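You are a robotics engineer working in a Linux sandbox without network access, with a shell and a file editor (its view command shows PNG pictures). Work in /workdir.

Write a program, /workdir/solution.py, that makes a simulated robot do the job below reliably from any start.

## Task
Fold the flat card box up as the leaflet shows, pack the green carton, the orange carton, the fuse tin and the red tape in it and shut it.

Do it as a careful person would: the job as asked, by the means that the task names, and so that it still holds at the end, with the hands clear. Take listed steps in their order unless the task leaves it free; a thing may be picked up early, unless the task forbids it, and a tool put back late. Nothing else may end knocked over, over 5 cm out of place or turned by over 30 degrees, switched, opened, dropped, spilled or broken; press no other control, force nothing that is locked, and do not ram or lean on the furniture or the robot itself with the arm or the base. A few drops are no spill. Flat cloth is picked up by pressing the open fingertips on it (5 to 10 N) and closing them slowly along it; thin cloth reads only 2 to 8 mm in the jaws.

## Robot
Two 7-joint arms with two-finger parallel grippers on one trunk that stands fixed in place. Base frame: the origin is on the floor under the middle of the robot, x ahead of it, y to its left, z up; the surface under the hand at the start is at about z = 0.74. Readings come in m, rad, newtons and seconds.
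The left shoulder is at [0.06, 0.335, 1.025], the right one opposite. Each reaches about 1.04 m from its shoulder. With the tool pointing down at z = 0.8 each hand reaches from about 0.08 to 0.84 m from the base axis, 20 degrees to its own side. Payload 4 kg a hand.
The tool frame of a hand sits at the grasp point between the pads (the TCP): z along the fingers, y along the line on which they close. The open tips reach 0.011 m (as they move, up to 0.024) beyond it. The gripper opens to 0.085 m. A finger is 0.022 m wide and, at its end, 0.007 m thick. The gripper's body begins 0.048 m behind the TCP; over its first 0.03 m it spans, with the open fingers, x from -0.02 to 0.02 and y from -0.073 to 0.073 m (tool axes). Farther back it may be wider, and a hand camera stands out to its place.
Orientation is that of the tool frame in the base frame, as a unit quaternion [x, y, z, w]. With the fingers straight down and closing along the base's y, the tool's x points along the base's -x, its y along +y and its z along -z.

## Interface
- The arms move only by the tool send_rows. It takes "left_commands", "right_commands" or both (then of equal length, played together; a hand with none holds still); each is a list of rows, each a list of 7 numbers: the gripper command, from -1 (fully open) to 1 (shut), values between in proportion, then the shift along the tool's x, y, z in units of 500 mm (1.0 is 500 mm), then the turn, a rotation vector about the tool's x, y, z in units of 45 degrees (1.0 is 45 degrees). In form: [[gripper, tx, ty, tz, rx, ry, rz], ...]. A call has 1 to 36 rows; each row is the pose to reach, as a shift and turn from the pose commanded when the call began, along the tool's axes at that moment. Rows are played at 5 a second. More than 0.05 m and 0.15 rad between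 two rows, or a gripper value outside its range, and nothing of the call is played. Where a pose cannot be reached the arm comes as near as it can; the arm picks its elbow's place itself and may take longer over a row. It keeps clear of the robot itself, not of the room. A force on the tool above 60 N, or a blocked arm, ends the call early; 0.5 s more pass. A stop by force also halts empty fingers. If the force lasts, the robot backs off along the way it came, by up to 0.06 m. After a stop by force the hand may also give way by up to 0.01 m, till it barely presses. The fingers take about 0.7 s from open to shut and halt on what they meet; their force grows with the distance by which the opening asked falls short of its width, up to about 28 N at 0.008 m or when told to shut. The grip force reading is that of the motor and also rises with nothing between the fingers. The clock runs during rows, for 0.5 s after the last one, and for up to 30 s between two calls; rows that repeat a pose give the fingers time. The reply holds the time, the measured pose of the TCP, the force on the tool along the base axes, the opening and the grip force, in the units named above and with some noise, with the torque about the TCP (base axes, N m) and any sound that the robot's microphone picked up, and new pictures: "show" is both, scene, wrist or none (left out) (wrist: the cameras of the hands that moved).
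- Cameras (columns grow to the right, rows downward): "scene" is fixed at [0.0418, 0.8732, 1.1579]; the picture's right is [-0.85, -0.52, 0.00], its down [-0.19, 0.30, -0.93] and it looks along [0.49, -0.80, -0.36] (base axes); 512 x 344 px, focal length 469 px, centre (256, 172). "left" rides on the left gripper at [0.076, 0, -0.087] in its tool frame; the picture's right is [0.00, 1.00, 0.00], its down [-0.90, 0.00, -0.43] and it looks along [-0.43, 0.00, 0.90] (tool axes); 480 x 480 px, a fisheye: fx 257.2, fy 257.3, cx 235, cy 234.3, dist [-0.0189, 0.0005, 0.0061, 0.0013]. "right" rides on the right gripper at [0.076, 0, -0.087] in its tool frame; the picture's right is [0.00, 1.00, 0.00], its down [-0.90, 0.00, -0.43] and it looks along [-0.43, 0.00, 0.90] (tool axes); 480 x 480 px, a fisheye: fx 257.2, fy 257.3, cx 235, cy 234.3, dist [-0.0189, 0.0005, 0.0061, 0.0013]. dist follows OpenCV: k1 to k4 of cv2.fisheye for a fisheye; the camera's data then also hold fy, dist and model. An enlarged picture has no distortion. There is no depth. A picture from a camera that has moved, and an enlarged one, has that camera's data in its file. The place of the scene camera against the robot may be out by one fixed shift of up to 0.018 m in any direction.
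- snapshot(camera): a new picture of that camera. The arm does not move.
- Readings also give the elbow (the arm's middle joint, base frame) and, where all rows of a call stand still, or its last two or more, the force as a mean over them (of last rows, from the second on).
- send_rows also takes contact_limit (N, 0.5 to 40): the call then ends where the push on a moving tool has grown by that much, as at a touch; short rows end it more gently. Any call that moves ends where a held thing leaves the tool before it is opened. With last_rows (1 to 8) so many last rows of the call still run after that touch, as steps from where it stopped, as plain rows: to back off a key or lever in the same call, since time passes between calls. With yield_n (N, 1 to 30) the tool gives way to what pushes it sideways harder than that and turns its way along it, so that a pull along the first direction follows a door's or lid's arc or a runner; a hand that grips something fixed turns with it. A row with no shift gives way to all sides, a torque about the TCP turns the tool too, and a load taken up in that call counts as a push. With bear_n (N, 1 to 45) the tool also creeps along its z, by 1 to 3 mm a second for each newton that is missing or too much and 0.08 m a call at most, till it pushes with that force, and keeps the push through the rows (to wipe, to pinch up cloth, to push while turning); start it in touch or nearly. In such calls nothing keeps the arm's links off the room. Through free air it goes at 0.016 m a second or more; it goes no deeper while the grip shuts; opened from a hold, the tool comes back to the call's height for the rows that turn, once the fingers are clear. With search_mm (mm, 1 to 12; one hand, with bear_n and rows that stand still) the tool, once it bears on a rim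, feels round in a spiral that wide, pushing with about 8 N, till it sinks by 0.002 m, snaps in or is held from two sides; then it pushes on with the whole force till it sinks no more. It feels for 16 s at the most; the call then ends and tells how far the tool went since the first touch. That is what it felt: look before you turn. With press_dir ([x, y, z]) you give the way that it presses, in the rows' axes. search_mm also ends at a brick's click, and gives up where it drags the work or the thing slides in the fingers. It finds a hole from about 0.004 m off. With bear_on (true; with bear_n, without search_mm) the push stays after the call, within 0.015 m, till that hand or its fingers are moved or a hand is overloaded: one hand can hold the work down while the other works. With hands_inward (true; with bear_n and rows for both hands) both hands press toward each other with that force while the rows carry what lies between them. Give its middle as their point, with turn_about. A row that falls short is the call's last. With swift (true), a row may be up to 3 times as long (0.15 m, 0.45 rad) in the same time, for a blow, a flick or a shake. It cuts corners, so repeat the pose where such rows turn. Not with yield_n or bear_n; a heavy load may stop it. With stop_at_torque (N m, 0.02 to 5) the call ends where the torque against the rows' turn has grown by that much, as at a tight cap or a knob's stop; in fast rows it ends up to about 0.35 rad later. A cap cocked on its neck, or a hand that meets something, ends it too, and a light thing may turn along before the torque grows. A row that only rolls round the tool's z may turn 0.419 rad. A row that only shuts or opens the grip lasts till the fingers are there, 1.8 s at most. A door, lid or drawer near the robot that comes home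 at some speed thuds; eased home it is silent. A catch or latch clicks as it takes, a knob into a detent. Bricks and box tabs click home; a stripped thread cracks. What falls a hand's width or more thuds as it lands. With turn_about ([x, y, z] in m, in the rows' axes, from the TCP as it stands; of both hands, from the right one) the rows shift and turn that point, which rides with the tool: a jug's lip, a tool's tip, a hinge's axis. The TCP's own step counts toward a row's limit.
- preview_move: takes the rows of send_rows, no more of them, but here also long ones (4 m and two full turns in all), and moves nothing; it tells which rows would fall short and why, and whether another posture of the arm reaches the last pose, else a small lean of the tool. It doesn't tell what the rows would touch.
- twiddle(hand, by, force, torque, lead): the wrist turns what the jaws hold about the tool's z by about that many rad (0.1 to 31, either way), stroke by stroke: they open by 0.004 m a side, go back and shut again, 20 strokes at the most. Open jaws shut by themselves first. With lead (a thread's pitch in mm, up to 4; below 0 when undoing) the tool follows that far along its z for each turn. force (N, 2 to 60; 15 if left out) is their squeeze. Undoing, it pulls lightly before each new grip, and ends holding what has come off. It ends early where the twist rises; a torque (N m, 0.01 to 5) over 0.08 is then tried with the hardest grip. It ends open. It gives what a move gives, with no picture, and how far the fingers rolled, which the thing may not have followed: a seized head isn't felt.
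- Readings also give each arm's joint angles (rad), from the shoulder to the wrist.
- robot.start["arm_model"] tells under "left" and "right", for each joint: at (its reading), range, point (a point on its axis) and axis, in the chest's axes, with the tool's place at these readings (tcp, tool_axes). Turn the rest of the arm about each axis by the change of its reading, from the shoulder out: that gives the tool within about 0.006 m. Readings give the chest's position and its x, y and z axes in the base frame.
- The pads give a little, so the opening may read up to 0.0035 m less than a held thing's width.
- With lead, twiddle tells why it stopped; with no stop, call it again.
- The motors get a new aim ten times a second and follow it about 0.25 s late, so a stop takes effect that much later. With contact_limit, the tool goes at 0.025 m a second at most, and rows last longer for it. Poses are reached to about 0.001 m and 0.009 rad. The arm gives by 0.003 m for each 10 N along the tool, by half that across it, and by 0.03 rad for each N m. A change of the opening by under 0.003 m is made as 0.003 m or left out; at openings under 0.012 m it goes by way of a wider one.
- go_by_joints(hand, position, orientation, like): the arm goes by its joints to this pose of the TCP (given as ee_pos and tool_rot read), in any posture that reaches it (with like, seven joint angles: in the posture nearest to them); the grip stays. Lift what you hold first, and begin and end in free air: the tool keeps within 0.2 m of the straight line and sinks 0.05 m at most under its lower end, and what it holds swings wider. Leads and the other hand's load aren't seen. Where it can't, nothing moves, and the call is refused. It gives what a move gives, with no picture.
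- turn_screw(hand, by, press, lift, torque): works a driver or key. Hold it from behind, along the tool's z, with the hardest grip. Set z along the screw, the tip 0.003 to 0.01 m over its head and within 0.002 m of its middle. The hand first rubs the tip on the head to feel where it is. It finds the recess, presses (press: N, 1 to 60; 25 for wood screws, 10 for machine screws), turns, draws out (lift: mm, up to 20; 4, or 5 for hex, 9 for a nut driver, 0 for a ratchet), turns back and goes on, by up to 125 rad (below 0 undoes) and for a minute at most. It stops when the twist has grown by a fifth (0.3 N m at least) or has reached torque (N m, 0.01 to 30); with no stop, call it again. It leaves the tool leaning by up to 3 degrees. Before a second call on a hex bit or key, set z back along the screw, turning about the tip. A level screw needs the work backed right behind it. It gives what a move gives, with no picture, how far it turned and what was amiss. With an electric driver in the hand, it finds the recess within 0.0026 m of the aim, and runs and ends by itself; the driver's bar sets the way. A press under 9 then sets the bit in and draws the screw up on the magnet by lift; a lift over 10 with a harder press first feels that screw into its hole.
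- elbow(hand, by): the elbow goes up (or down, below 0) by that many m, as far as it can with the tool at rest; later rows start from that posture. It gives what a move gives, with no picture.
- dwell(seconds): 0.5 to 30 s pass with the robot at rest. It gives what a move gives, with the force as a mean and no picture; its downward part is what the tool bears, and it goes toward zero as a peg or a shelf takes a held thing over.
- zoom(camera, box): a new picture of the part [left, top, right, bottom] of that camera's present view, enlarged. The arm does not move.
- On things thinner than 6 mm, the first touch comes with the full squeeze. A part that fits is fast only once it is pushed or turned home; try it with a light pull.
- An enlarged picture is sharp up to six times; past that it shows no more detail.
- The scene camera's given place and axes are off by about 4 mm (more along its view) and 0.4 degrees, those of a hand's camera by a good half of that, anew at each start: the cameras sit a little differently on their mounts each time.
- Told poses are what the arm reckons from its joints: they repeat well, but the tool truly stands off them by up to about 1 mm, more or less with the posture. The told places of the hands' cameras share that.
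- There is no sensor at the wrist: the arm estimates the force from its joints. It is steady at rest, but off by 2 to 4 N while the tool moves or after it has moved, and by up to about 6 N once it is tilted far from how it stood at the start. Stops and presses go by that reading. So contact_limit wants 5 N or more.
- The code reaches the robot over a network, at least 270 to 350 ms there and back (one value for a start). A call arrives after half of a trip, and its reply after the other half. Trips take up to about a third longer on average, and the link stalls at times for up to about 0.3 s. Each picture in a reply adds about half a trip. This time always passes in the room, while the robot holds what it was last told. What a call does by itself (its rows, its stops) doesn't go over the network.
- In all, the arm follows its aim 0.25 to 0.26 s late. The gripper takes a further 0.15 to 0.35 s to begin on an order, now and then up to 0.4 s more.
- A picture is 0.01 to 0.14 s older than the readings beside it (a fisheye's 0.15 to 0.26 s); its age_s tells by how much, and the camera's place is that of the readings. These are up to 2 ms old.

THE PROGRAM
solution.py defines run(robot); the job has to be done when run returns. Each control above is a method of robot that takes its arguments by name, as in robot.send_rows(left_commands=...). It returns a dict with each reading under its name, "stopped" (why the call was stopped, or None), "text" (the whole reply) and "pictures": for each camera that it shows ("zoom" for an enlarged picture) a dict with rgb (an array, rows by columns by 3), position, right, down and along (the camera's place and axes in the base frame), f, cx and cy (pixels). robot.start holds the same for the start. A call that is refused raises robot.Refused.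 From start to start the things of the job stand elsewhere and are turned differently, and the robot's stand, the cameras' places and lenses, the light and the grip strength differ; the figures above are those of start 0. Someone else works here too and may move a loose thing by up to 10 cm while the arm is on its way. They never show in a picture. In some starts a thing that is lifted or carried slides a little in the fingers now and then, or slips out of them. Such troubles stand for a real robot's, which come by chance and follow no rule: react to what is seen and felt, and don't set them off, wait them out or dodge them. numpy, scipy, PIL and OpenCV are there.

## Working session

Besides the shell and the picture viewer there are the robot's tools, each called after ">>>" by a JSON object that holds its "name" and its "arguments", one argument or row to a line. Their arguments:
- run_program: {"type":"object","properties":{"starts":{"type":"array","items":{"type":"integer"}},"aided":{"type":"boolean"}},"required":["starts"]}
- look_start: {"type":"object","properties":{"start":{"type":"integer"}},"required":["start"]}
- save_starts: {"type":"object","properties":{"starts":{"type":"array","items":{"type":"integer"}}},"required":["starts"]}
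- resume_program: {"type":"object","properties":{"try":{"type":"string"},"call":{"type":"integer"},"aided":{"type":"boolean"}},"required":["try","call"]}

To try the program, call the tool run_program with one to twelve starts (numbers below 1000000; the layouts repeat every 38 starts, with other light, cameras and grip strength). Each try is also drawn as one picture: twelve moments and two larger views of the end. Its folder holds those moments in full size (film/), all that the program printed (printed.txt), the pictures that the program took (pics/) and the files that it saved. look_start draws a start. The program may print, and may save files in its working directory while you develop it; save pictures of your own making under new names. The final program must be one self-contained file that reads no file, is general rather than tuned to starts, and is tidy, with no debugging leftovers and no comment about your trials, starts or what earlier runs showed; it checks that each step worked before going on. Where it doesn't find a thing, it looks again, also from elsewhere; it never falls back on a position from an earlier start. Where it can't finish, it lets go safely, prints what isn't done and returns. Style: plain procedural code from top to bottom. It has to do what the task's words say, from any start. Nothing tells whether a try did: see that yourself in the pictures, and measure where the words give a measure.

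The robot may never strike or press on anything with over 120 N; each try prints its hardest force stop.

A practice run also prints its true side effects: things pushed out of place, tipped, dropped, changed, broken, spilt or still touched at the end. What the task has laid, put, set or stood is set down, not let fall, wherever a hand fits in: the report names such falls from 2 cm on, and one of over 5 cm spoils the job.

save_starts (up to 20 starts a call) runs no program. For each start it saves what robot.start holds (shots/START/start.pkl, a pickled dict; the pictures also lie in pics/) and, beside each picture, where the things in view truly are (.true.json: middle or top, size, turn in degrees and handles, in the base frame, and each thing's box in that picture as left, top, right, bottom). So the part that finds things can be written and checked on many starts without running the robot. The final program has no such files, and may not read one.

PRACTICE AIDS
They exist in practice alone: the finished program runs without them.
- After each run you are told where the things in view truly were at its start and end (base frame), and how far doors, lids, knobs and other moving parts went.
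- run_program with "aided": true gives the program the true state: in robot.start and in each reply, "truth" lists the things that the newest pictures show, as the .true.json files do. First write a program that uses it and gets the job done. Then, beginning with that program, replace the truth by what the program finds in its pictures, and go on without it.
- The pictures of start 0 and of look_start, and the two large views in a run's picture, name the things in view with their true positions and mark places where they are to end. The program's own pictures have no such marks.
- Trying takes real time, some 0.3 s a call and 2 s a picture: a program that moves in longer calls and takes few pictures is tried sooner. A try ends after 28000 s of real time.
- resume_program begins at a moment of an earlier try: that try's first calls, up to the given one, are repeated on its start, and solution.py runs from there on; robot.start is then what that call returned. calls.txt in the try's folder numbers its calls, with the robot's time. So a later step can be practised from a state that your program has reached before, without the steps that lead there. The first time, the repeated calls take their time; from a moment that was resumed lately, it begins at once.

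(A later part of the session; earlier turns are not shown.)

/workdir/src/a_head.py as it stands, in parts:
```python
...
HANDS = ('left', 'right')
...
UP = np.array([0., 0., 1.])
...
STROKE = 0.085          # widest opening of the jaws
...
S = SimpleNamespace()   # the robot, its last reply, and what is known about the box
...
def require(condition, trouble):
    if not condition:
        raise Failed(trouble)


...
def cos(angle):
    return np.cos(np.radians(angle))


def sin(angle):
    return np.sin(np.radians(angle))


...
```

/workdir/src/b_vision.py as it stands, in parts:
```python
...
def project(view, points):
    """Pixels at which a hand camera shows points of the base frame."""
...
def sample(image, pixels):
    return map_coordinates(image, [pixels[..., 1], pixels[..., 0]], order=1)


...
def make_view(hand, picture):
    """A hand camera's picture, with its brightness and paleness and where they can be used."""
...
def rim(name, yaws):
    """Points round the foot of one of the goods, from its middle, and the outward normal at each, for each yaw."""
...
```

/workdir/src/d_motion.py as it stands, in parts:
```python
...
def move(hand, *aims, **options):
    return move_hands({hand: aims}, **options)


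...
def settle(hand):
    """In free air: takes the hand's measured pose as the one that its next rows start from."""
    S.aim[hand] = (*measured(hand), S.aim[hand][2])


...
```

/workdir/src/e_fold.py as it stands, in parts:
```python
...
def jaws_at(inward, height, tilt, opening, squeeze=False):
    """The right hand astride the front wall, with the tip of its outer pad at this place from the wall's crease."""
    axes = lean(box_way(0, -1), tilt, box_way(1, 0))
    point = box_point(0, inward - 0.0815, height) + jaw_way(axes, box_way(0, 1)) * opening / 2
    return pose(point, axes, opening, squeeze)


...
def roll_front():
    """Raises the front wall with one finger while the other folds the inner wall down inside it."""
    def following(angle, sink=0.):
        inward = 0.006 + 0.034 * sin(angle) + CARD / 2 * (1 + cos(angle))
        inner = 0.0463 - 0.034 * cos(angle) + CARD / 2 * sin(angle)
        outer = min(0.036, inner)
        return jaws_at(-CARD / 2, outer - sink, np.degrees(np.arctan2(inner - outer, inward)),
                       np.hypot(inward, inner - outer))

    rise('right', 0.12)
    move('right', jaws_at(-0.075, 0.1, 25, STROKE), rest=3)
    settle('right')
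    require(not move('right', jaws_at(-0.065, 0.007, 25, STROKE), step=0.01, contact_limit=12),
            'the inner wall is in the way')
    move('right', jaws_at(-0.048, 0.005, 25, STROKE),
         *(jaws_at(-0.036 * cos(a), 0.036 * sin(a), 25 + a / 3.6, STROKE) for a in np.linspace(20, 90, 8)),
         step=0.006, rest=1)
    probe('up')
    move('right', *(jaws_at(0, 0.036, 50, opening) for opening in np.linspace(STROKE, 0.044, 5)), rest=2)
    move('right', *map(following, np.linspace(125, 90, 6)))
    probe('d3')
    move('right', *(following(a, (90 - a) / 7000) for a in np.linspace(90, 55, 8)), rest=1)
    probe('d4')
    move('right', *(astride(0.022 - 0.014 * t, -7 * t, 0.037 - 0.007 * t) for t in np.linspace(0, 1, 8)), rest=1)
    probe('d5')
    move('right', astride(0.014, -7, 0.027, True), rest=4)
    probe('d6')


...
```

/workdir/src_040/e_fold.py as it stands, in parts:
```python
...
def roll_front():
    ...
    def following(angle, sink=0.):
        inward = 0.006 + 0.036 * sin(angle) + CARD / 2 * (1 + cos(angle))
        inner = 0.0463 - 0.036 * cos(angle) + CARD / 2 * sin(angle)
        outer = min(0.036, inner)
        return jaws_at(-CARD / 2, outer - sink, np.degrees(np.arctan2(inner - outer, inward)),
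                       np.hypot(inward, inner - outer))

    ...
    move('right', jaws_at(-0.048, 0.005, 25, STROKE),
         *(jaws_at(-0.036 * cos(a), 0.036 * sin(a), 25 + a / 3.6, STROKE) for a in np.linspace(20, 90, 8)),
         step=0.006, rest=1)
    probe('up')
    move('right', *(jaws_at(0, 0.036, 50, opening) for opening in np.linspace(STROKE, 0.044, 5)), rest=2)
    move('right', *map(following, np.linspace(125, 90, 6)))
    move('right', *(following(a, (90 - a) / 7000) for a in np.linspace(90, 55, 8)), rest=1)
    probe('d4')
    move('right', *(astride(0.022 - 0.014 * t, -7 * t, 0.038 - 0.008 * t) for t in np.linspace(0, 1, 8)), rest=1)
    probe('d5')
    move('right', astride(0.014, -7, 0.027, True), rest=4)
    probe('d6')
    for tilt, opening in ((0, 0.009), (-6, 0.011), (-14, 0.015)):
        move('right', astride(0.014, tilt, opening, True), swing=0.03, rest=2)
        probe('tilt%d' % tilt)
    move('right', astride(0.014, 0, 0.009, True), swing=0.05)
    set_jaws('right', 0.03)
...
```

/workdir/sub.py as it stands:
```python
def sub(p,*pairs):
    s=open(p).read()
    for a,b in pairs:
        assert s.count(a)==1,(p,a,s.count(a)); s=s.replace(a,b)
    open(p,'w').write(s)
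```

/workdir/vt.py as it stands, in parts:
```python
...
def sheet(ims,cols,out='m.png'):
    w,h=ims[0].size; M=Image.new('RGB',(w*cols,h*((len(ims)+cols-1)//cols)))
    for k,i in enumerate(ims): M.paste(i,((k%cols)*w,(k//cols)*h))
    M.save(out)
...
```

```bash
cd /workdir && cat src/f_pack.py src/g_run.py dev.py; cat e.py x2.py; cat t10.py t14.py sub.py
```

```text
# ---------------------------------------------------------------- packing

def best_grip(name):
    """The hand's roll and the width across which to take one of the goods, and the room beside it for a finger."""
    good, (length, width, _) = S.goods[name], GOODS[name]['size']
    walls = [box_point(*(sign * np.array(point))) for sign in (-1, 1) for share in np.linspace(-1, 1, 25)
             for point in ((0.0965, 0.08 * share), (0.0965 * share, 0.08))]
    others = [near.foot + rim(key, [near.yaw])[0][0] for key, near in S.goods.items() if key != name]
    around = np.vstack([walls, *others])
    if 'carton' in name:
        ways = [(good.yaw, width), (good.yaw + 90, length)]
    else:
        ways = [(roll, width) for roll in sorted(range(-75, 105, 15), key=abs)]
    grips = []
    for roll, across in ways:
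        x, y, _ = abs((around - good.foot) @ turn(UP, roll)).T
        grips.append(((roll - 280) % 180 + 280, across, min(y[x < 0.016] - across / 2, default=1)))
    return max(grips, key=lambda grip: min(grip[2], 0.026))


def lower(aim, by):
    """Feels the right hand's way down to an aim and a little farther. Tells how high above the aim it touched."""
    move('right', shifted(aim, UP * by), step=0.015, rest=1, carrying=S.held is not None)
    move('right', shifted(aim, -UP * 0.012), step=0.004, contact_limit=6, carrying=S.held is not None)
    return measured('right')[0][2] - aim[0][2]


def take(name):
    """Grips one of the goods, lightly. Tells the width in the jaws and whether it is held end to end."""
    for _ in range(4):
        if name not in S.goods:
            find_good(name)
        foot, (roll, across, room) = S.goods[name].foot, best_grip(name)
        opening = across + np.clip(room - 0.01, 0.006, min(0.022, STROKE - across))
        axes = lean(level(roll), 0, level(roll))
        travel({'right': pose(foot + UP * 0.075, axes, opening)}, 0.09)
        move('right', pose(foot + UP * 0.075, axes, opening), rest=1)
        tuck_elbow()
        if name not in look_at_goods():
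            del S.goods[name]
        elif np.linalg.norm((S.goods[name].foot - foot)[:2]) < 0.012 and best_grip(name)[2] < room + 0.004:
            break
    else:
        raise Failed(f'the {name} does not stay in sight')
    good = S.goods.pop(name)
    if 'carton' in name:
        axes = turn(UP, (good.yaw - roll + 45) % 90 - 45) @ axes
    foot = np.array([*good.foot[:2], min(good.foot[2], TABLE + 0.008)])
    touch = lower(pose(foot, axes, opening), 0.045)
    require(touch + foot[2] < TABLE + 0.016, f'a finger came down on top of something at the {name}')
    length, width, height = GOODS[name]['size']
    for width in (across, height) if 'carton' in name and across == width else (across,):
        grasp = pose(foot + UP * (touch + 0.004), axes, width - SQUEEZE)
        move('right', (*grasp[:2], S.aim['right'][2]), grasp, rest=5)
        if abs(S.reply['right_width'] - width) < 0.6 * SQUEEZE:
            S.held = grasp
            return width, 'carton' in name and across == length
    raise Failed(f'the fingers missed the {name}')


def still_held():
    return S.reply['right_width'] > (1 - S.held[2]) * STROKE / 2 + 0.35 * SQUEEZE


def carry_to(aim):
    travel({'right': aim}, 0.085, carrying=True, step=0.03, swing=0.1)
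    require(still_held(), 'the thing slipped out of the fingers')


def release():
    opening, S.held = S.reply['right_width'] + 0.009, None
    set_jaws('right', opening)
    rise('right', 0.09)


def pack(name, effort):
    """Takes one of the goods from where it lies and sets it down at its place in the box."""
    def place():
        way = box_way(0, 1) if end_on or 'carton' not in name else box_way(1, 0)
        return pose(box_point(*GOODS[name]['place'], CARD + 0.004), lean(way, 0, way), width - SQUEEZE)

    width, end_on = take(name)
    carry_to(place())
    require(box_stayed('right'), 'the box has moved')
    require(lower(place(), 0.03) < 0.014, f'something is in the way of the {name}')
    release()


def is_in_box(name):
    """Whether one of the goods was last seen at its place, clear of the lid's flap and wings."""
    if name not in S.goods:
        return False
    good = S.goods[name]
    middle = ((good.foot - box_point(0, 0)) @ turn(UP, S.box['yaw']))[:2]
    x, y, _ = rim(name, [good.yaw - S.box['yaw']])[0][0].T
    return (np.linalg.norm(middle - GOODS[name]['place']) < 0.016
            and max(abs(x + middle[0])) < 0.087 and max(abs(y + middle[1])) < 0.066)


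def packed(name):
    S.goods.update(spot_goods(inspect('right')))
    if name not in S.goods:
        find_good(name)
    return is_in_box(name)


# ---------------------------------------------------------------- shutting

def on_flap(gape, flap, push):
    """The right fingertips on the outside of the flap of a lid that is `gape` degrees from shut."""
    back = box_way(0, 1)
    axes = lean(-back, 25, box_way(1, 0))
    point = (box_point(0, 0.0815, 0.0459) + rising(back, 180 - gape) * 0.152 + rising(back, 180 - gape + flap) * 0.018
             + rising(back, 90 - gape + flap) * (CARD / 2 - push))
    return pose(point - jaw_way(axes, back) * 0.0065, axes)


def swing_lid():
    """The left hand swings the lid over from where it stands, while the right keeps the box from sliding."""
    def pushing(wall, lid):
        return behind_lid(wall, lid, 45 - lid / 9, 0.075 - 0.015 * (wall - 35) / 55 - 0.012 * lid / 90)

    back, now = box_way(0, 1), min(S.box['back wall'] + S.box['lid'], 150)
    stop = pose(box_point(0, -0.089, 0.02), lean(-back, 35, box_way(1, 0)))
    raising = [pushing(a, 0) for a in np.linspace(35, 90, 10) if a > now - 20]
    closing = [pushing(90, a) for a in np.linspace(0, 55, 10) if 90 + a > now - 20]
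    travel({'right': shifted(stop, -back * 0.01)})
    move('right', shifted(stop, -back * 0.01), stop)
    get_behind_lid(behind_lid(now - 10, 0, 45, 0.025) if now < 55 else (raising + closing)[0])
    move('left', *raising, step=0.025)
    move('left', *closing, step=0.012)
    probe('lid55')
    move('right', shifted(stop, UP * 0.02 - back * 0.02), shifted(stop, UP * 0.04 - back * 0.06),
         shifted(stop, UP * 0.1 - back * 0.06))
    move('left', *(pushing(90, a) for a in (55, 62, 68)), step=0.012, rest=1)
    probe('lid68')


def tuck_flap(gape, flap):
    """Folds the flap in from this angle and draws it down inside the front wall."""
    move('right', *(on_flap(gape, flap + (103 - flap) * t, 0.001 + 0.01 * t) for t in np.linspace(0, 1, 8)),
         step=0.006, rest=1)
    probe('fold')
    move('right', *(on_flap(a, 103, 0.011) for a in np.linspace(gape, 8, 8)), step=0.006, rest=1)
    probe('tuck')
    move('right', on_flap(9, 103, -0.012), step=0.006)
    probe('free')


def shut_lid(effort):
    """Leaflet step 8: the right hand tucks the flap in and pushes the lid down; the left backs the back wall."""
    back, gape, flap = box_way(0, 1), 180 - S.box['back wall'] - S.box['lid'], 80
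    backing = pose(box_point(0, 0.093, 0.034), lean(back, 25, back))
    shut = pose(box_point(0, -0.055, 0.0495 - 0.001 * effort), lean(-back, 10, box_way(1, 0)))
    if gape > 20:
        swing_lid()
        gape, flap = 20, 56
        move('right', on_flap(22, 50, -0.03), on_flap(22, 50, 0), on_flap(21, flap, 0.001), step=0.015, rest=1)
        move('left', shifted(S.aim['left'], UP * 0.03 + back * 0.02))
    else:
        ready = on_flap(max(gape, 9), flap, -0.02)
        travel({'left': shifted(backing, back * 0.03), 'right': ready})
        move('right', ready)
    move('left', shifted(backing, back * 0.03 + UP * 0.06), shifted(backing, back * 0.03))
    move('left', backing, step=0.01)
    probe('backed')
    if gape > 8:
        tuck_flap(gape, flap)
    move('right', shifted(shut, UP * 0.05 - back * 0.035), shifted(shut, UP * 0.045))
    require(not move('right', shut, step=0.008, rest=2, contact_limit=14), 'the lid does not go down')
    probe('down')
    move('left', shifted(backing, back * 0.03))


def lid_shut():
    """Looks from above, then from the front, where even a small gape shows."""
    S.box.update(SHUT)
    inspect('right', ['back wall'], 0, 0.2)
    if S.box['back wall'] + S.box['lid'] > 160:
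        inspect('right', ['back wall'], -0.15, 0.09)
    return S.box['back wall'] + S.box['lid'] > 177


# ---------------------------------------------------------------- the job

def let_go():
    """After a failure: puts back what is still held, frees the fingers and lifts both hands."""
    for hand in (S.last_hand, other(S.last_hand)):
        try:
            settle(hand)
            if hand == 'right' and S.held and still_held():
                carry_to(S.held)
                lower(S.held, 0.03)
                release()
            elif S.reply[hand + '_width'] > 0.0005:
                set_jaws(hand, min(S.reply[hand + '_width'] + 0.015, STROKE))
            rise(hand, 0.16, step=0.02)
        except Failed:
            settle(hand)
    S.held = None


def do(act, done, *what):
    """Tries a step, harder each time, until a look at the work shows it done."""
    effort, trouble = 0, 'it did not stay'
    for _ in range(5):
        try:
            place_box()
            act(*what, effort)
            effort = min(effort + 1, 2)
        except Failed as failure:
            trouble = failure
            let_go()
        if done(*what):
            return
    raise Failed(f'{act.__name__.replace("_", " ")} failed: {trouble}')


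def fold_box():
    for side in ('left', 'right') if box_point(-0.15, 0)[0] > 0.3 else ('right', 'left'):
        do(fold_side, side_stands, side)
    do(fold_ears, ears_in, 'back', 165, 72)
    do(fold_ears, ears_in, 'front', 165, 76)
    do(crease_front, front_creased)
    do(lock_front, front_locked)
    do(fold_ears, ears_in, 'back', 180, 88)
    for side in SIDES:
        do(fold_wing, wing_in, side)
    do(fold_flap, flap_creased)
    do(raise_back, back_raised)


def pack_goods():
    for name in [*GOODS, *GOODS]:
        if not is_in_box(name):
            do(pack, packed, name)
    require(all(map(is_in_box, GOODS)), 'not all of the goods lie in the box')


def run(robot):
    S.robot, S.reply, S.box, S.held, S.clicked, S.last_hand = robot, robot.start, None, None, False, 'right'
    S.aim = {hand: (*measured(hand), -1.) for hand in HANDS}
    undone = ['folding the box', 'packing the goods', 'shutting the lid']
    try:
        survey()
        fold_box()
        undone.pop(0)
        pack_goods()
        undone.pop(0)
        do(shut_lid, lid_shut)
        print('The box is folded, packed and shut.')
    except (Failed, robot.Refused) as trouble:
        let_go()
        print(f'Not done: {", ".join(undone)} ({trouble}).')


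# ======== development only
import pickle,time
D=SimpleNamespace(T={},now={},n=0,probe=False,tag='',calls=0,keep=True)
def log(*a):
    open('log.txt','a').write(' '.join(str(np.round(x,4)) if isinstance(x,(np.ndarray,float)) else str(x) for x in a)+'\n')
def absorb(r):
    if r.get('truth'): D.now={t['name'].replace('flat card box ',''):t for t in r['truth']}; D.T.update(D.now)
def true_box():
    T=D.now; b=D.T['flat card box']; x,y=b['centre'][:2]; yaw=b['yaw']
    if all(k in T for k in ('left side','right side','front wall','back wall')):
        p=[np.array(T[k]['pivot']) for k in ('left side','right side','front wall','back wall')]
        x,y=np.mean(p+[b['centre']],0)[:2]; e=unit(p[1]-p[0]); f=unit(p[3]-p[2]); yaw=np.degrees(np.arctan2(e[1]-f[0],e[0]+f[1]))
    return dict(x=x,y=y,yaw=yaw,**{k:D.T[k]['now'] if k in D.T else 0 for k in FLAT})
def short(k): return ''.join(w[0] for w in k.split()).upper() if ' ' in k else k
def berr():
    t=true_box(); return 'e(%.1f,%.1f,%.1f)'%((S.box['x']-t['x'])*1e3,(S.box['y']-t['y'])*1e3,(S.box['yaw']-t['yaw']+180)%360-180)
def show(tag):
    b=true_box(); old=getattr(D,'shown',{}); D.shown=b
    log(tag,' '.join('%s=%.0f'%(short(k),b[k]) for k in FLAT if abs(b[k]-old.get(k,0))>1.5))
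def probe(tag):
    if not D.probe: return
    S.robot.snapshot(camera='scene'); h=S.last_hand
    p,R=measured(h); q=(p+R[:,2]*0.024-box_point(0,0))@turn(UP,S.box['yaw'])*1e3
    show('   .%s%s F%s w%.1f tip%s'%(tag,berr(),np.round(S.reply[h+'_ft_force']).astype(int),S.reply[h+'_width']*1e3,np.round(q).astype(int)))
def take_view(hand):
    pic=S.robot.snapshot(camera=hand)['pictures'][hand]; D.n+=1
    if D.keep: pickle.dump(dict(hand=hand,pic=pic,truth=true_box(),T=D.T,seen=list(D.now),prior=S.box,tag=D.tag,mount=S.mount_error),open('look%03d.pkl'%D.n,'wb'))
    return make_view(hand,pic)
_fb=fit_box
def fit_box(box,view,panels):
    r=_fb(box,view,panels); D.sure.append('%.2f'%r[1]); return r
_lb=look_at_box
def look_at_box(hand,panels=()):
    D.sure=[]; v=_lb(hand,panels); t=true_box()
    names=[n for p in panels for n in states(S.box,p)[-1]]
    log('  look%d'%D.n,hand[0],'/'.join(D.sure),berr() if v else 'NOT SEEN','(%.3f,%.3f,%.0f)'%(t['x'],t['y'],t['yaw']) if not panels else '',' '.join('%s%.0f/%.0f'%(short(k),S.box[k],t[k]) for k in names))
    return v
_sg=spot_goods
def spot_goods(view):
    seen=_sg(view); o=[]
    for k,g in seen.items():
        t=D.T.get(k)
        if t: e=(g.foot-(*t['centre'][:2],t['foot_top_z'][0]))*1e3; o.append('%s%.2f(%.0f,%.0f,%.0f%s)%s'%(k[0].upper(),g.score,*e,';%.0f'%((g.yaw-t['yaw']+90)%180-90) if 'carton' in k else '','' if k in D.now else '?'))
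    log('  goods%d'%D.n,*o,*['%s-tilt%d'%(k[0].upper(),D.T[k]['tilt']) for k in GOODS if k in D.T and D.T[k]['tilt']>3]); return seen
_cal=calibrate
def calibrate():
    r=_cal(); log('cal',r,berr(),*[np.round(e,1).tolist() for e in S.mount_error.values()]); return r
_mh=move_hands
def move_hands(paths,**k):
    try: return _mh(paths,**k)
    finally:
        extra=[l for l in S.reply['text'].split('\n') if not l.startswith(('left_','right_','chest','clock')) and 'joints allow' not in l and 'stops so far' not in l and 'changed by as much' not in l and 'left the tool' not in l and l.strip() and not ('contact_limit' in k and 'stop' in l.lower())]
        e=S.reply['right_elbow'][1]; q=[S.reply[h+'_joint angles'][6] for h in HANDS]
        if e<-0.385 or max(np.abs(q))>2.95: log('     elbow',e,q)
        if extra: log('     >',' | '.join(extra)[:200])
_te=tuck_elbow
def tuck_elbow():
    a=S.reply['right_joint angles'][2],S.reply['right_elbow'][1]; c=D.calls; _te()
    if D.calls>c: log('     tuck',a,'->',S.reply['right_joint angles'][2],S.reply['right_elbow'][1])
_lo=lower
def lower(aim,by):
    r=_lo(aim,by); log('   touch %.1f'%(r*1e3),'F',S.reply['right_ft_force'][2],'w%.1f f%.0f'%(S.reply['right_width']*1e3,S.reply['right_finger_force'])); return r
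_tk=take
def take(name):
    r=_tk(name); log('   took',r[1] or '','w%.1f f%.0f'%(S.reply['right_width']*1e3,S.reply['right_finger_force']),'roll %.0f'%(heading(S.aim['right'][1][:,0])%360)); return r
_F=Failed.__init__
def _init(s,*a): log('  FAILED',*a,'call',D.calls); _F(s,*a)
Failed.__init__=_init
_do=do
def do(act,done,*what):
    D.tag=act.__name__; log(act.__name__,*what,'call',D.calls)
    def done2(*w):
        r=done(*w)
        if not r: log('  NOT DONE call',D.calls)
        return r
    _do(act,done2,*what)
class Counter:
    def __init__(s,r): s.r=r; s.start=r.start; s.Refused=r.Refused; absorb(r.start)
    def __getattr__(s,k):
        def f(**a):
            D.calls+=1; r=getattr(s.r,k)(**a); absorb(r); return r
        return f
_run=run
def run(robot):
    _run(Counter(robot)); show('end')
def resume(robot,calls,edge=-0.065,mount=None):
    D.calls=calls; robot=Counter(robot); S.robot=robot; S.goods_edge=edge; D.n=200; S.held=None; S.clicked=False; S.last_hand='right'; S.goods={}
    robot.snapshot(camera='scene'); S.reply=robot.dwell(seconds=0.5)
    S.aim={h:(*measured(h),1. if S.reply[h+'_width']<0.012 else float(np.clip(1-2*S.reply[h+'_width']/STROKE,-1,1))) for h in HANDS}
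    S.mount_error={h:np.array(mount[k] if mount else np.zeros(6)) for k,h in enumerate(HANDS)}; S.box=true_box(); show('resume')
ERR=0.002
def run(robot):
    resume(robot,127,-0.12,[[2.1, -2.6, 3.0, -0.0, -0.1, -0.0],[0.1, -1.6, 1.7, 0.1, 0.2, 0.1]]); D.probe=True
    S.box.update({'left front ear':86,'right front ear':86}); front_creased(); S.box['y']+=ERR
    globals()['box_stayed']=lambda h:True
    try:
        lock_front(0); show('end')
    except Failed as e: let_go()
from vt import *
S.mount_error={h:np.zeros(6) for h in HANDS}
def ev(v,T,tag,names=GOODS):
    o=[]
    for k in names:
        g=spot_good(v,k); t=T[k]
        if g is None: print('  none',tag,k); continue
        1; e=(g.foot-(*t['centre'][:2],t['foot_top_z'][0]))*1e3; ey=(g.yaw-t['yaw']+90)%180-90 if 'carton' in k else 0
        o.append((k,g.score,*e,ey,0))
        if np.hypot(*e[:2])>7 or abs(ey)>5 or o[-1][-1]: print('  BAD',tag,k[:6],'%.2f (%.0f %.0f %.0f) %.0f %d'%o[-1][1:])
    return o
def summ(R):
    for k in GOODS:
        A=np.array([r[1:] for r in R if r[0]==k and np.hypot(*r[2:4])<7],float); print(k,len(A),'score',np.round(np.sort(A[:,0])[[0,1,len(A)//2,-1]],2),'mean',np.round(A[:,1:5].mean(0),1),'sd',np.round(A[:,1:5].std(0),1))
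if __name__=='__main__':
    R=[]; t0=time.time()
    for s in range(38):
        d,T=shot(s); R+=ev(make_view('right',d['pictures']['right']),T,s,[k for k in GOODS if k in T])
    print((time.time()-t0)/38); summ(R); R=[]
    for r in ['037_start0']+RUNS[1:]:
        for n,l in enumerate(looks(r)):
            if l['tag']=='good': R+=ev(make_view('right',l['pic']),l['T'],(r,n),[k for k in GOODS if k in l['seen'] and l['T'][k]['centre'][1]<-.03])
    summ(R)
from vt import *
ims=[]
for r,n in [a.split(':') for a in sys.argv[2:]]:
    l=pickle.load(open(f'runs/{r}/look{int(n):03d}.pkl','rb')); S.mount_error=l['mount']; v=make_view(l['hand'],l['pic'])
    im=Image.fromarray(l['pic']['rgb']).convert('RGB'); D=ImageDraw.Draw(im); name=sys.argv[1]
    g=spot_good(v,name); p=project(v,g.foot+UP*GOODS[name]['size'][2]+rim(name,[g.yaw])[0][0]); 
    for x,y in p: D.point((x,y),fill=(0,255,0))
    D.text((5,5),'%s %s %.2f'%(r,n,g.score),fill=(255,255,0)); ims.append(im)
sheet(ims,3)
def sub(p,*pairs):
    s=open(p).read()
    for a,b in pairs:
        assert s.count(a)==1,(p,a,s.count(a)); s=s.replace(a,b)
    open(p,'w').write(s)
```

```bash
cd /workdir && python3 - <<'E'
from sub import sub
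sub('src/e_fold.py',
("0.006 + 0.034 * sin(angle)","0.006 + 0.036 * sin(angle)"),
("0.0463 - 0.034 * cos(angle)","0.0463 - 0.036 * cos(angle)"),
("0.037 - 0.007 * t","0.038 - 0.008 * t"),
("""    move('right', jaws_at(-0.075, 0.1, 25, STROKE), rest=3)
    settle('right')
    require(not move('right', jaws_at(-0.065, 0.007, 25, STROKE), step=0.01, contact_limit=12),
            'the inner wall is in the way')
""","""    move('right', jaws_at(-0.085, 0.1, 25, STROKE), rest=3)
    settle('right')
    require(not move('right', jaws_at(-0.08, 0.035, 25, STROKE), jaws_at(-0.065, 0.007, 25, STROKE), step=0.01,
                     contact_limit=12), 'the inner wall is in the way')
"""))
E
diff <(sed -n '/^def roll_front/,/^def pinch_front/p' src_040/e_fold.py) <(sed -n '/^def roll_front/,/^def pinch_front/p' src/e_fold.py); cat vt.py; grep -n -A60 "^pack fuse tin" runs/045_start17/log.txt | head -90; ls runs/038_start33 | head -80
```

```text
2,5c2
<     """Raises the front wall with one finger while the other folds the inner wall down into the slots."""
<     def astride(height, tilt, opening, squeeze=False):
<         return jaws_at(-CARD / 2 - max(0, (0.047 - height) * np.tan(np.radians(-tilt))), height, tilt, opening, squeeze)
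< 
---
>     """Raises the front wall with one finger while the other folds the inner wall down inside it."""
14c11
<     move('right', jaws_at(-0.075, 0.1, 25, STROKE), rest=3)
---
>     move('right', jaws_at(-0.085, 0.1, 25, STROKE), rest=3)
16,17c13,14
<     require(not move('right', jaws_at(-0.065, 0.007, 25, STROKE), step=0.01, contact_limit=12),
<             'the inner wall is in the way')
---
>     require(not move('right', jaws_at(-0.08, 0.035, 25, STROKE), jaws_at(-0.065, 0.007, 25, STROKE), step=0.01,
>                      contact_limit=12), 'the inner wall is in the way')
23a21
>     probe('d3')
30,119d27
<     for tilt, opening in ((0, 0.009), (-6, 0.011), (-14, 0.015)):
<         move('right', astride(0.014, tilt, opening, True), swing=0.03, rest=2)
<         probe('tilt%d' % tilt)
<     move('right', astride(0.014, 0, 0.009, True), swing=0.05)
<     set_jaws('right', 0.03)
< 
< 
< def seat_front():
<     """Presses the top of the rolled front wall down, which drives the tabs home."""
<     axes = lean(box_way(0, -1), 0, box_way(1, 0))
<     rise('right', 0.11)
<     move('right', pose(box_point(0, -0.0765, 0.08), axes), rest=3)
<     move('right', pose(box_point(0, -0.0765, 0.054), axes))
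<     press('right', 22, 10)
< 
< 
< def lock_front(effort):
<     """Leaflet steps 4 and 5: the front wall up, rolled over the ears, and its tabs into the slots."""
<     hold_down('left', 0, 0.025, (0, 0.7))
<     S.clicked = False
<     roll_front()
<     if S.clicked:
<         seat_front()
< 
< 
< def front_locked():
<     inspect('right', ['front wall'])
<     return abs(S.box['front wall'] - 90) < 8 and S.box['wall top'] + S.box['inner wall'] > 170
< 
< 
< def fold_wing(side, effort):
<     """Leaflet step 7: a wing of the lid in."""
<     fold_panel('left', side + ' lid wing', 0.215, 10, 160, 15 + 6 * effort, effort)
< 
< 
< def wing_in(side):
<     inspect('left', [side + ' lid wing'], 0.2)
<     return S.box[side + ' lid wing'] > 88
< 
< 
< def fold_flap(effort):
<     """Leaflet step 7: the lid's flap, creased only lightly so that its spring will hold the lid shut."""
<     fold_panel('left', 'lid flap', 0, 20, 97, 0, effort)
< 
< 
< def flap_creased():
<     inspect('left', ['lid flap'], 0.2)
<     return S.box['lid flap'] > 35
< 
< 
< def behind_lid(wall, lid, tilt, depth):
<     """The left fingertips on the outside of the lid, `depth` from its front crease."""
<     back = box_way(0, 1)
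<     axes, normal = lean(back, tilt, back), rising(back, wall + lid - 90)
<     point = (box_point(0, 0.0815, CARD / 2) + rising(back, wall) * 0.0445 + rising(back, wall + lid) * 0.152
<              - rising(back, max(wall + lid, 90 - tilt)) * depth)
<     point += normal * (CARD / 2 + 0.022 * max(0, -axes[:, 0] @ normal))
<     return pose(point + axes[:, 0] * 0.011, axes)
< 
< 
< def get_behind_lid(aim):
<     outside = shifted(aim, box_way(0, 0.05))
<     travel({'left': outside}, 0.2)
<     move('left', outside, aim)
< 
< 
< def raise_back(effort):
<     """Leaflet step 6: the back wall up. The lid is lifted by a wing, so that the fingers get under it."""
<     hold_down('right', 0, -0.03)
<     across, back, hinge = box_way(1, 0), box_way(0, 1), box_point(0, 0.0815, CARD / 2)
< 
<     def on_wing(angle, opening, clear=0.):
<         slant, swing = turn(back, S.box['left lid wing'] - 90), turn(across, angle)
<         axes = slant @ lean(back, 25, back)
<         point = back * 0.14 - across * 0.0925 + slant @ UP * 0.014 - axes[:, 2] * clear
<         return pose(hinge + swing @ point, swing @ axes, opening)
< 
<     if S.box['back wall'] < 12:
<         travel({'left': on_wing(0, 0.035, 0.06)})
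<         move('left', on_wing(0, 0.035, 0.05), on_wing(0, 0.035))
<         move('left', on_wing(0, 0), rest=4)
<         move('left', *(on_wing(a, 0) for a in (*np.linspace(0, 50, 10), 40, 30, 22)), step=0.015)
<         move('left', on_wing(22, 0.035), rest=3)
<         move('left', on_wing(22, 0.035, 0.06))
<         probe('lifted')
<     get_behind_lid(behind_lid(12, 0, 45, 0.025))
<     move('left', *(behind_lid(a, 0, 45, 0.045 - (a - 20) / 3500) for a in np.linspace(20, 93, 22)), step=0.012, rest=1)
<     probe('raised')
<     move('left', *(behind_lid(a, 0, 45, 0.025) for a in np.linspace(90, 30, 8)), step=0.03)
<     move('left', shifted(S.aim['left'], back * 0.05))
122,124c30
< def back_raised():
<     inspect('right', ['back wall'], 0.05, 0.2)
<     return S.box['back wall'] > 24
---
> def pinch_front(effort):
import pickle,json,time,sys,glob
exec(open('src/a_head.py').read()+open('src/b_vision.py').read())
from PIL import Image,ImageDraw
def shot(s):
    d=pickle.load(open(f'shots/{s}/start.pkl','rb')); T={}
    for c in ('scene','right','left'):
        t=json.load(open(f'shots/{s}/pics/000_{c}.true.json'))
        T.update({x['name'].replace('flat card box ',''):x for x in (t if isinstance(t,list) else t['things'])})
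    return d,T
def true_box(T):
    b=T['flat card box']; x,y=b['centre'][:2]; yaw=b['yaw']
    if all(k in T for k in ('left side','right side','front wall','back wall')):
        p=[np.array(T[k]['pivot']) for k in ('left side','right side','front wall','back wall')]
        x,y=np.mean(p+[b['centre']],0)[:2]; e=unit(p[1]-p[0]); f=unit(p[3]-p[2]); yaw=np.degrees(np.arctan2(e[1]-f[0],e[0]+f[1]))
    return dict(x=x,y=y,yaw=yaw,**{k:T[k]['now'] for k in PANELS if k in T and 'now' in T[k]})
def overlay(view,box,k=2):
    im=Image.fromarray(np.clip(view.rgb-8,0,255).astype(np.uint8)).resize((480*k,480*k),Image.BICUBIC); D=ImageDraw.Draw(im)
    px,seen=visible_edges(box,view); c=contrast(view,px[seen],[-1,0,1])[0].max(axis=1)
    for (a,b),v in zip(px[seen],c):
        D.line([*((a*.8+b*.2+.5)*k),*((a*.2+b*.8+.5)*k)],fill=(0,255,0) if v>.2 else (0,128,255) if v>.12 else (255,0,0))
    return im

def looks(run): return [pickle.load(open(f,'rb')) for f in sorted(glob.glob(f'runs/{run}/look*.pkl'))]
def sheet(ims,cols,out='m.png'):
    w,h=ims[0].size; M=Image.new('RGB',(w*cols,h*((len(ims)+cols-1)//cols)))
    for k,i in enumerate(ims): M.paste(i,((k%cols)*w,(k//cols)*h))
    M.save(out)
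def calib(L):
    S.mount_error={h:np.zeros(6) for h in HANDS}
    views=[make_view(l['hand'],l['pic']) for l in L if l['tag']=='cal']; t=L[0]['truth']
    b=refine(dict(t,x=t['x']+.003,y=t['y']-.003),views,calibrate=True)
    return b,t,views
def err(b,t): return '%.1f,%.1f,%.1f'%((b['x']-t['x'])*1e3,(b['y']-t['y'])*1e3,b['yaw']-t['yaw'])
RUNS=['036_start0','038_start13','038_start17','038_start33']
63:pack fuse tin call 319
64-  goods43 R1.06(-2,0,-3) F0.94(-1,0,-3)
65-   touch 3.4 F 1.1 w67.2 f0
66-   took  w44.8 f18 roll 360
67-  FAILED the thing slipped out of the fingers call 327
68-  look44 r 0.90 e(-0.5,-0.5,-0.0) (0.514,0.035,1) 
69-  goods44 G0.95(-2,1,-3;-1) O0.91(0,0,-2;-2) F-tilt159
70-  goods45 R1.02(-2,0,-4) G0.96(-1,2,-3;-2) O0.74(-3,-11,9;-3) F-tilt159
71-  goods46 G0.94(-0,-0,1;-1) O0.88(0,0,-3;0) R0.70(-8,-5,-11) F-tilt159
72-  goods47 R0.98(-0,0,-3) F-tilt159
73-  goods48 R0.99(-1,2,-3) F0.67(-0,1,3) F-tilt159
74-  NOT DONE call 340
75-  goods49 R0.97(-10,2,-8) F-tilt159
76-  goods50 R1.00(-1,1,-3) G0.96(-1,2,-3;-1) O0.69(-2,-11,9;2) F-tilt159
77-  goods51 G0.95(-0,-0,0;-1) O0.89(0,0,-3;0) R0.61(-5,-4,-11) F-tilt159
78-  goods52 R0.98(-0,0,-3) F-tilt159
79-  goods53 R0.99(-1,1,-2) F0.67(-1,1,3) F-tilt159
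80-  goods54 R0.94(-9,2,-7) F-tilt159
81-  goods55 R1.01(-1,-0,-4) G0.97(-1,1,-3;-2) O0.66(-1,-12,9;4) F-tilt159
82-  goods56 G0.96(-2,1,-3;0) O0.89(1,-0,-3;-1) R0.65(-7,-5,-11) F-tilt159
83-  goods57 R0.98(-0,0,-2) F-tilt159
84-  goods58 R0.99(-2,1,-4) F0.67(-2,0,3) F-tilt159
85-  goods59 R0.93(-8,1,-6) F-tilt159
86-  goods60 R1.01(-1,-0,-4) G0.97(-1,1,-3;-1) O0.68(-3,-12,9;-0) F-tilt159
87-  goods61 G0.95(0,-0,1;-1) O0.88(0,0,-3;0) R0.70(-9,-5,-11) F-tilt159
88-  goods62 R0.98(-0,0,-3) F-tilt159
89-  goods63 R0.99(-2,1,-3) F0.67(-0,0,4) F-tilt159
90-  goods64 R0.93(-8,2,-6) F-tilt159
91-  FAILED the fuse tin does not stay in sight call 379
92-  look65 r 0.90 e(-0.4,-1.1,0.0) (0.514,0.035,1) 
93-  goods65 G0.94(-1,1,-3;-0) O0.91(1,1,-3;-1) F-tilt159
94-  goods66 R1.01(-1,1,-3) G0.97(-1,2,-3;-2) O0.67(-2,-1,-3;1) F-tilt159
95-  goods67 G0.94(-0,-0,-0;-0) O0.88(0,0,-3;0) R0.70(-8,-5,-11) F-tilt159
96-  goods68 R0.98(-0,0,-2) F-tilt159
97-  goods69 R0.99(-1,1,-3) F0.68(1,1,7) F-tilt159
98-  NOT DONE call 392
99-  goods70 R0.94(-10,2,-8) F-tilt159
100-  goods71 R1.01(-1,0,-3) G0.96(-1,2,-3;-2) O0.72(-1,-8,5;2) F-tilt159
101-  goods72 G0.94(-2,1,-3;0) O0.88(1,0,-3;0) R0.69(-1,1,1) F-tilt159
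102-  goods73 R0.98(-1,-0,-3) F-tilt159
103-  goods74 R0.99(-2,2,-3) F0.67(0,1,6) F-tilt159
104-  goods75 R0.94(-7,1,-6) F-tilt159
105-  goods76 R1.01(-1,1,-3) G0.97(-1,2,-3;-2) O0.67(-1,-12,9;5) F-tilt159
106-  goods77 G0.95(-2,1,-3;-1) O0.88(1,0,-3;-0) R0.69(-9,-6,-11) F-tilt159
107-  goods78 R0.98(-1,0,-3) F-tilt159
108-  goods79 R0.99(-2,2,-3) F0.68(-2,0,3) F-tilt159
109-  goods80 R0.93(-9,2,-7) F-tilt159
110-  goods81 R1.01(-1,0,-4) G0.96(-1,2,-3;-1) O0.75(-1,-8,6;1) F-tilt159
111-  goods82 G0.94(0,-0,1;-1) O0.88(0,0,-3;0) R0.70(-1,1,-1) F-tilt159
112-  goods83 R0.97(-0,0,-2) F-tilt159
113-  goods84 R0.99(-2,1,-3) F0.68(1,1,6) F-tilt159
114-  goods85 R0.98(-7,2,-5) F-tilt159
115-  FAILED the fuse tin does not stay in sight call 431
116-  look86 r 0.91 e(-0.2,-1.3,0.1) (0.514,0.035,1) 
117-  goods86 G0.94(-1,0,-2;-0) O0.91(1,0,-3;-1) F-tilt159
118-  goods87 R1.00(-1,1,-2) G0.96(-1,2,-3;-1) O0.63(-4,-9,6;-4) F-tilt159
119-  goods88 G0.94(1,-0,1;-1) O0.87(1,0,-3;0) R0.70(-9,-5,-11) F-tilt159
120-  goods89 R0.98(-0,0,-2) F-tilt159
121-  goods90 R0.99(-1,1,-3) F0.68(-2,0,3) F-tilt159
122-  NOT DONE call 444
123-  goods91 R0.95(-10,2,-8) F-tilt159
calls.txt
film
film.png
log.txt
look001.pkl
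look002.pkl
look003.pkl
look004.pkl
look005.pkl
look006.pkl
look007.pkl
look008.pkl
look009.pkl
look010.pkl
look011.pkl
look012.pkl
look013.pkl
look014.pkl
look015.pkl
look016.pkl
look017.pkl
look018.pkl
look019.pkl
look020.pkl
look021.pkl
look022.pkl
look023.pkl
look024.pkl
look025.pkl
look026.pkl
look027.pkl
look028.pkl
look029.pkl
look030.pkl
look031.pkl
look032.pkl
look033.pkl
look034.pkl
look035.pkl
look036.pkl
look037.pkl
look038.pkl
pics
printed.txt
solution.py
```

```bash
cd /workdir && python3 t14.py "fuse tin" 045_start17:44 045_start17:45 045_start17:47 045_start17:48 045_start17:49 045_start17:43 && python3 - <<'E'
import pickle
for n in range(28,39):
    l=pickle.load(open(f'/workdir/runs/038_start33/look{n:03d}.pkl','rb')); t=l['T']['fuse tin']; print(n,l['tag'],t['centre'],t['tilt'],'fuse tin' in l['seen'])
l=pickle.load(open(f'/workdir/runs/045_start17/look048.pkl','rb')); print(l['T']['fuse tin']); print([ (k,v['centre'],v.get('size')) for k,v in l['T'].items() if 'pivot' not in v])
E
```

```text
28 fold_wing [0.461, -0.156, 0.761] 0 True
29 fold_flap [0.461, -0.156, 0.761] 0 True
30 fold_flap [0.461, -0.156, 0.761] 0 True
31 raise_back [0.461, -0.156, 0.761] 0 True
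32 raise_back [0.461, -0.156, 0.761] 0 True
33 good [0.461, -0.156, 0.761] 0 True
34 good [0.461, -0.156, 0.761] 0 True
35 good [0.461, -0.156, 0.761] 0 True
36 good [0.539, -0.064, 0.75] 180 True
37 good [0.481, 0.084, 0.753] 180 True
38 shut_lid [0.48, 0.082, 0.753] 180 False
{'name': 'fuse tin', 'centre': [0.477, -0.305, 0.757], 'size': [0.045, 0.045, 0.02], 'yaw': 132.0, 'tilt': 159, 'foot_top_z': [0.737, 0.778]}Traceback (most recent call last):
  File "<stdin>", line 4, in <module>
KeyError: 'centre'
```

View /workdir/m.png

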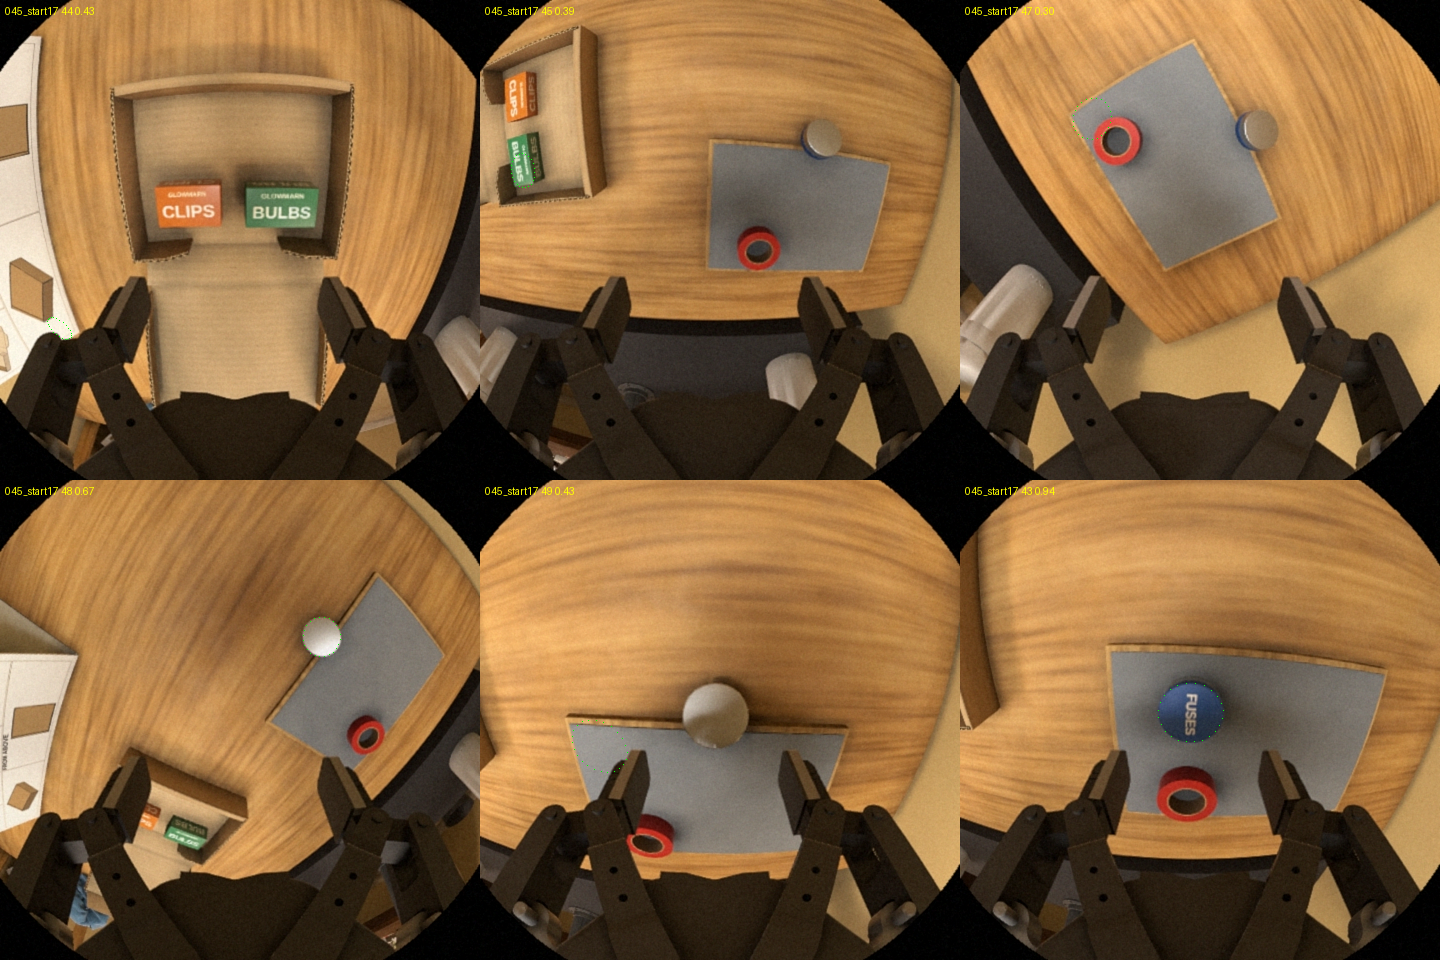

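```bash
cd /workdir && nproc && cat > t19.py <<'E'
from vt import *
for r,n in [('045_start17',k) for k in (45,47,48,49,43)]+[('038_start33',36),('038_start33',37)]:
    l=pickle.load(open(f'runs/{r}/look{n:03d}.pkl','rb')); S.mount_error=l.get('mount',{h:np.zeros(6) for h in HANDS}); v=make_view(l['hand'],l['pic'])
    hue,vivid,light=cv2.split(cv2.cvtColor(np.maximum(v.rgb-8,0),cv2.COLOR_RGB2HSV)); wood=(vivid>.35)&(v.clear>0)
    t=l['T']['fuse tin']; c=np.array(t['centre'])+UP*.01; p=project(v,c+rim('fuse tin',[0])[0][0]*.6)
    print(r,n,'wood h%.0f s%.2f'%(np.median(hue[wood]),np.median(vivid[wood])),'tin h',np.percentile(sample(hue,p),[5,50,95]).round(),'s',np.percentile(sample(vivid,p),[5,50,95]).round(2),'l',np.percentile(sample(light,p)/np.median(light[wood]),[5,50,95]).round(2))
ims=[]
for r,n in [('038_start33',36),('038_start33',37),('045_start17',45),('045_start17',49)]:
    l=pickle.load(open(f'runs/{r}/look{n:03d}.pkl','rb')); S.mount_error=l.get('mount',{h:np.zeros(6) for h in HANDS}); v=make_view(l['hand'],l['pic'])
    x,y=project(v,np.array(l['T']['fuse tin']['centre'])); ims.append(Image.fromarray(l['pic']['rgb']).convert('RGB').crop((x-60,y-60,x+60,y+60)).resize((360,360),Image.BICUBIC))
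sheet(ims,4)
E
python3 t19.py; ls runs | tail -40 | tr '\n' ' '
```

```text
2
045_start17 45 wood h32 s0.59 tin h [33. 35. 37.] s [0.3  0.39 0.43] l [0.76 0.79 0.87]
045_start17 47 wood h32 s0.59 tin h [31. 32. 34.] s [0.28 0.38 0.43] l [0.73 0.77 0.81]
045_start17 48 wood h31 s0.61 tin h [25. 33. 39.] s [0.02 0.12 0.21] l [0.93 1.14 1.41]
045_start17 49 wood h31 s0.59 tin h [32. 34. 36.] s [0.16 0.47 0.53] l [0.53 0.58 0.91]
045_start17 43 wood h32 s0.60 tin h [ 28. 217. 221.] s [0.12 0.41 0.51] l [0.33 0.47 0.82]
038_start33 36 wood h32 s0.54 tin h [ 25. 207. 281.] s [0.01 0.04 0.07] l [1.   1.24 1.67]
038_start33 37 wood h32 s0.54 tin h [24. 33. 37.] s [0.08 0.14 0.2 ] l [0.93 1.02 1.13]
033_start0 034_start0 035_start0 036_start0 037_start0 038_start13 038_start17 038_start33 039_start1 039_start21 039_start22 039_start30 039_start31 039_start6 040_start1 040_start10 040_start2 040_start22 040_start5 040_start6 041_start10 042_start10 043_start10 044_start10 045_start11 045_start13 045_start17 045_start29 045_start30 045_start33 045_start35 045_start51 046_start30 047_start30 048_start30 049_start30 050_start30 051_start17 052_start17 053_start17 
```

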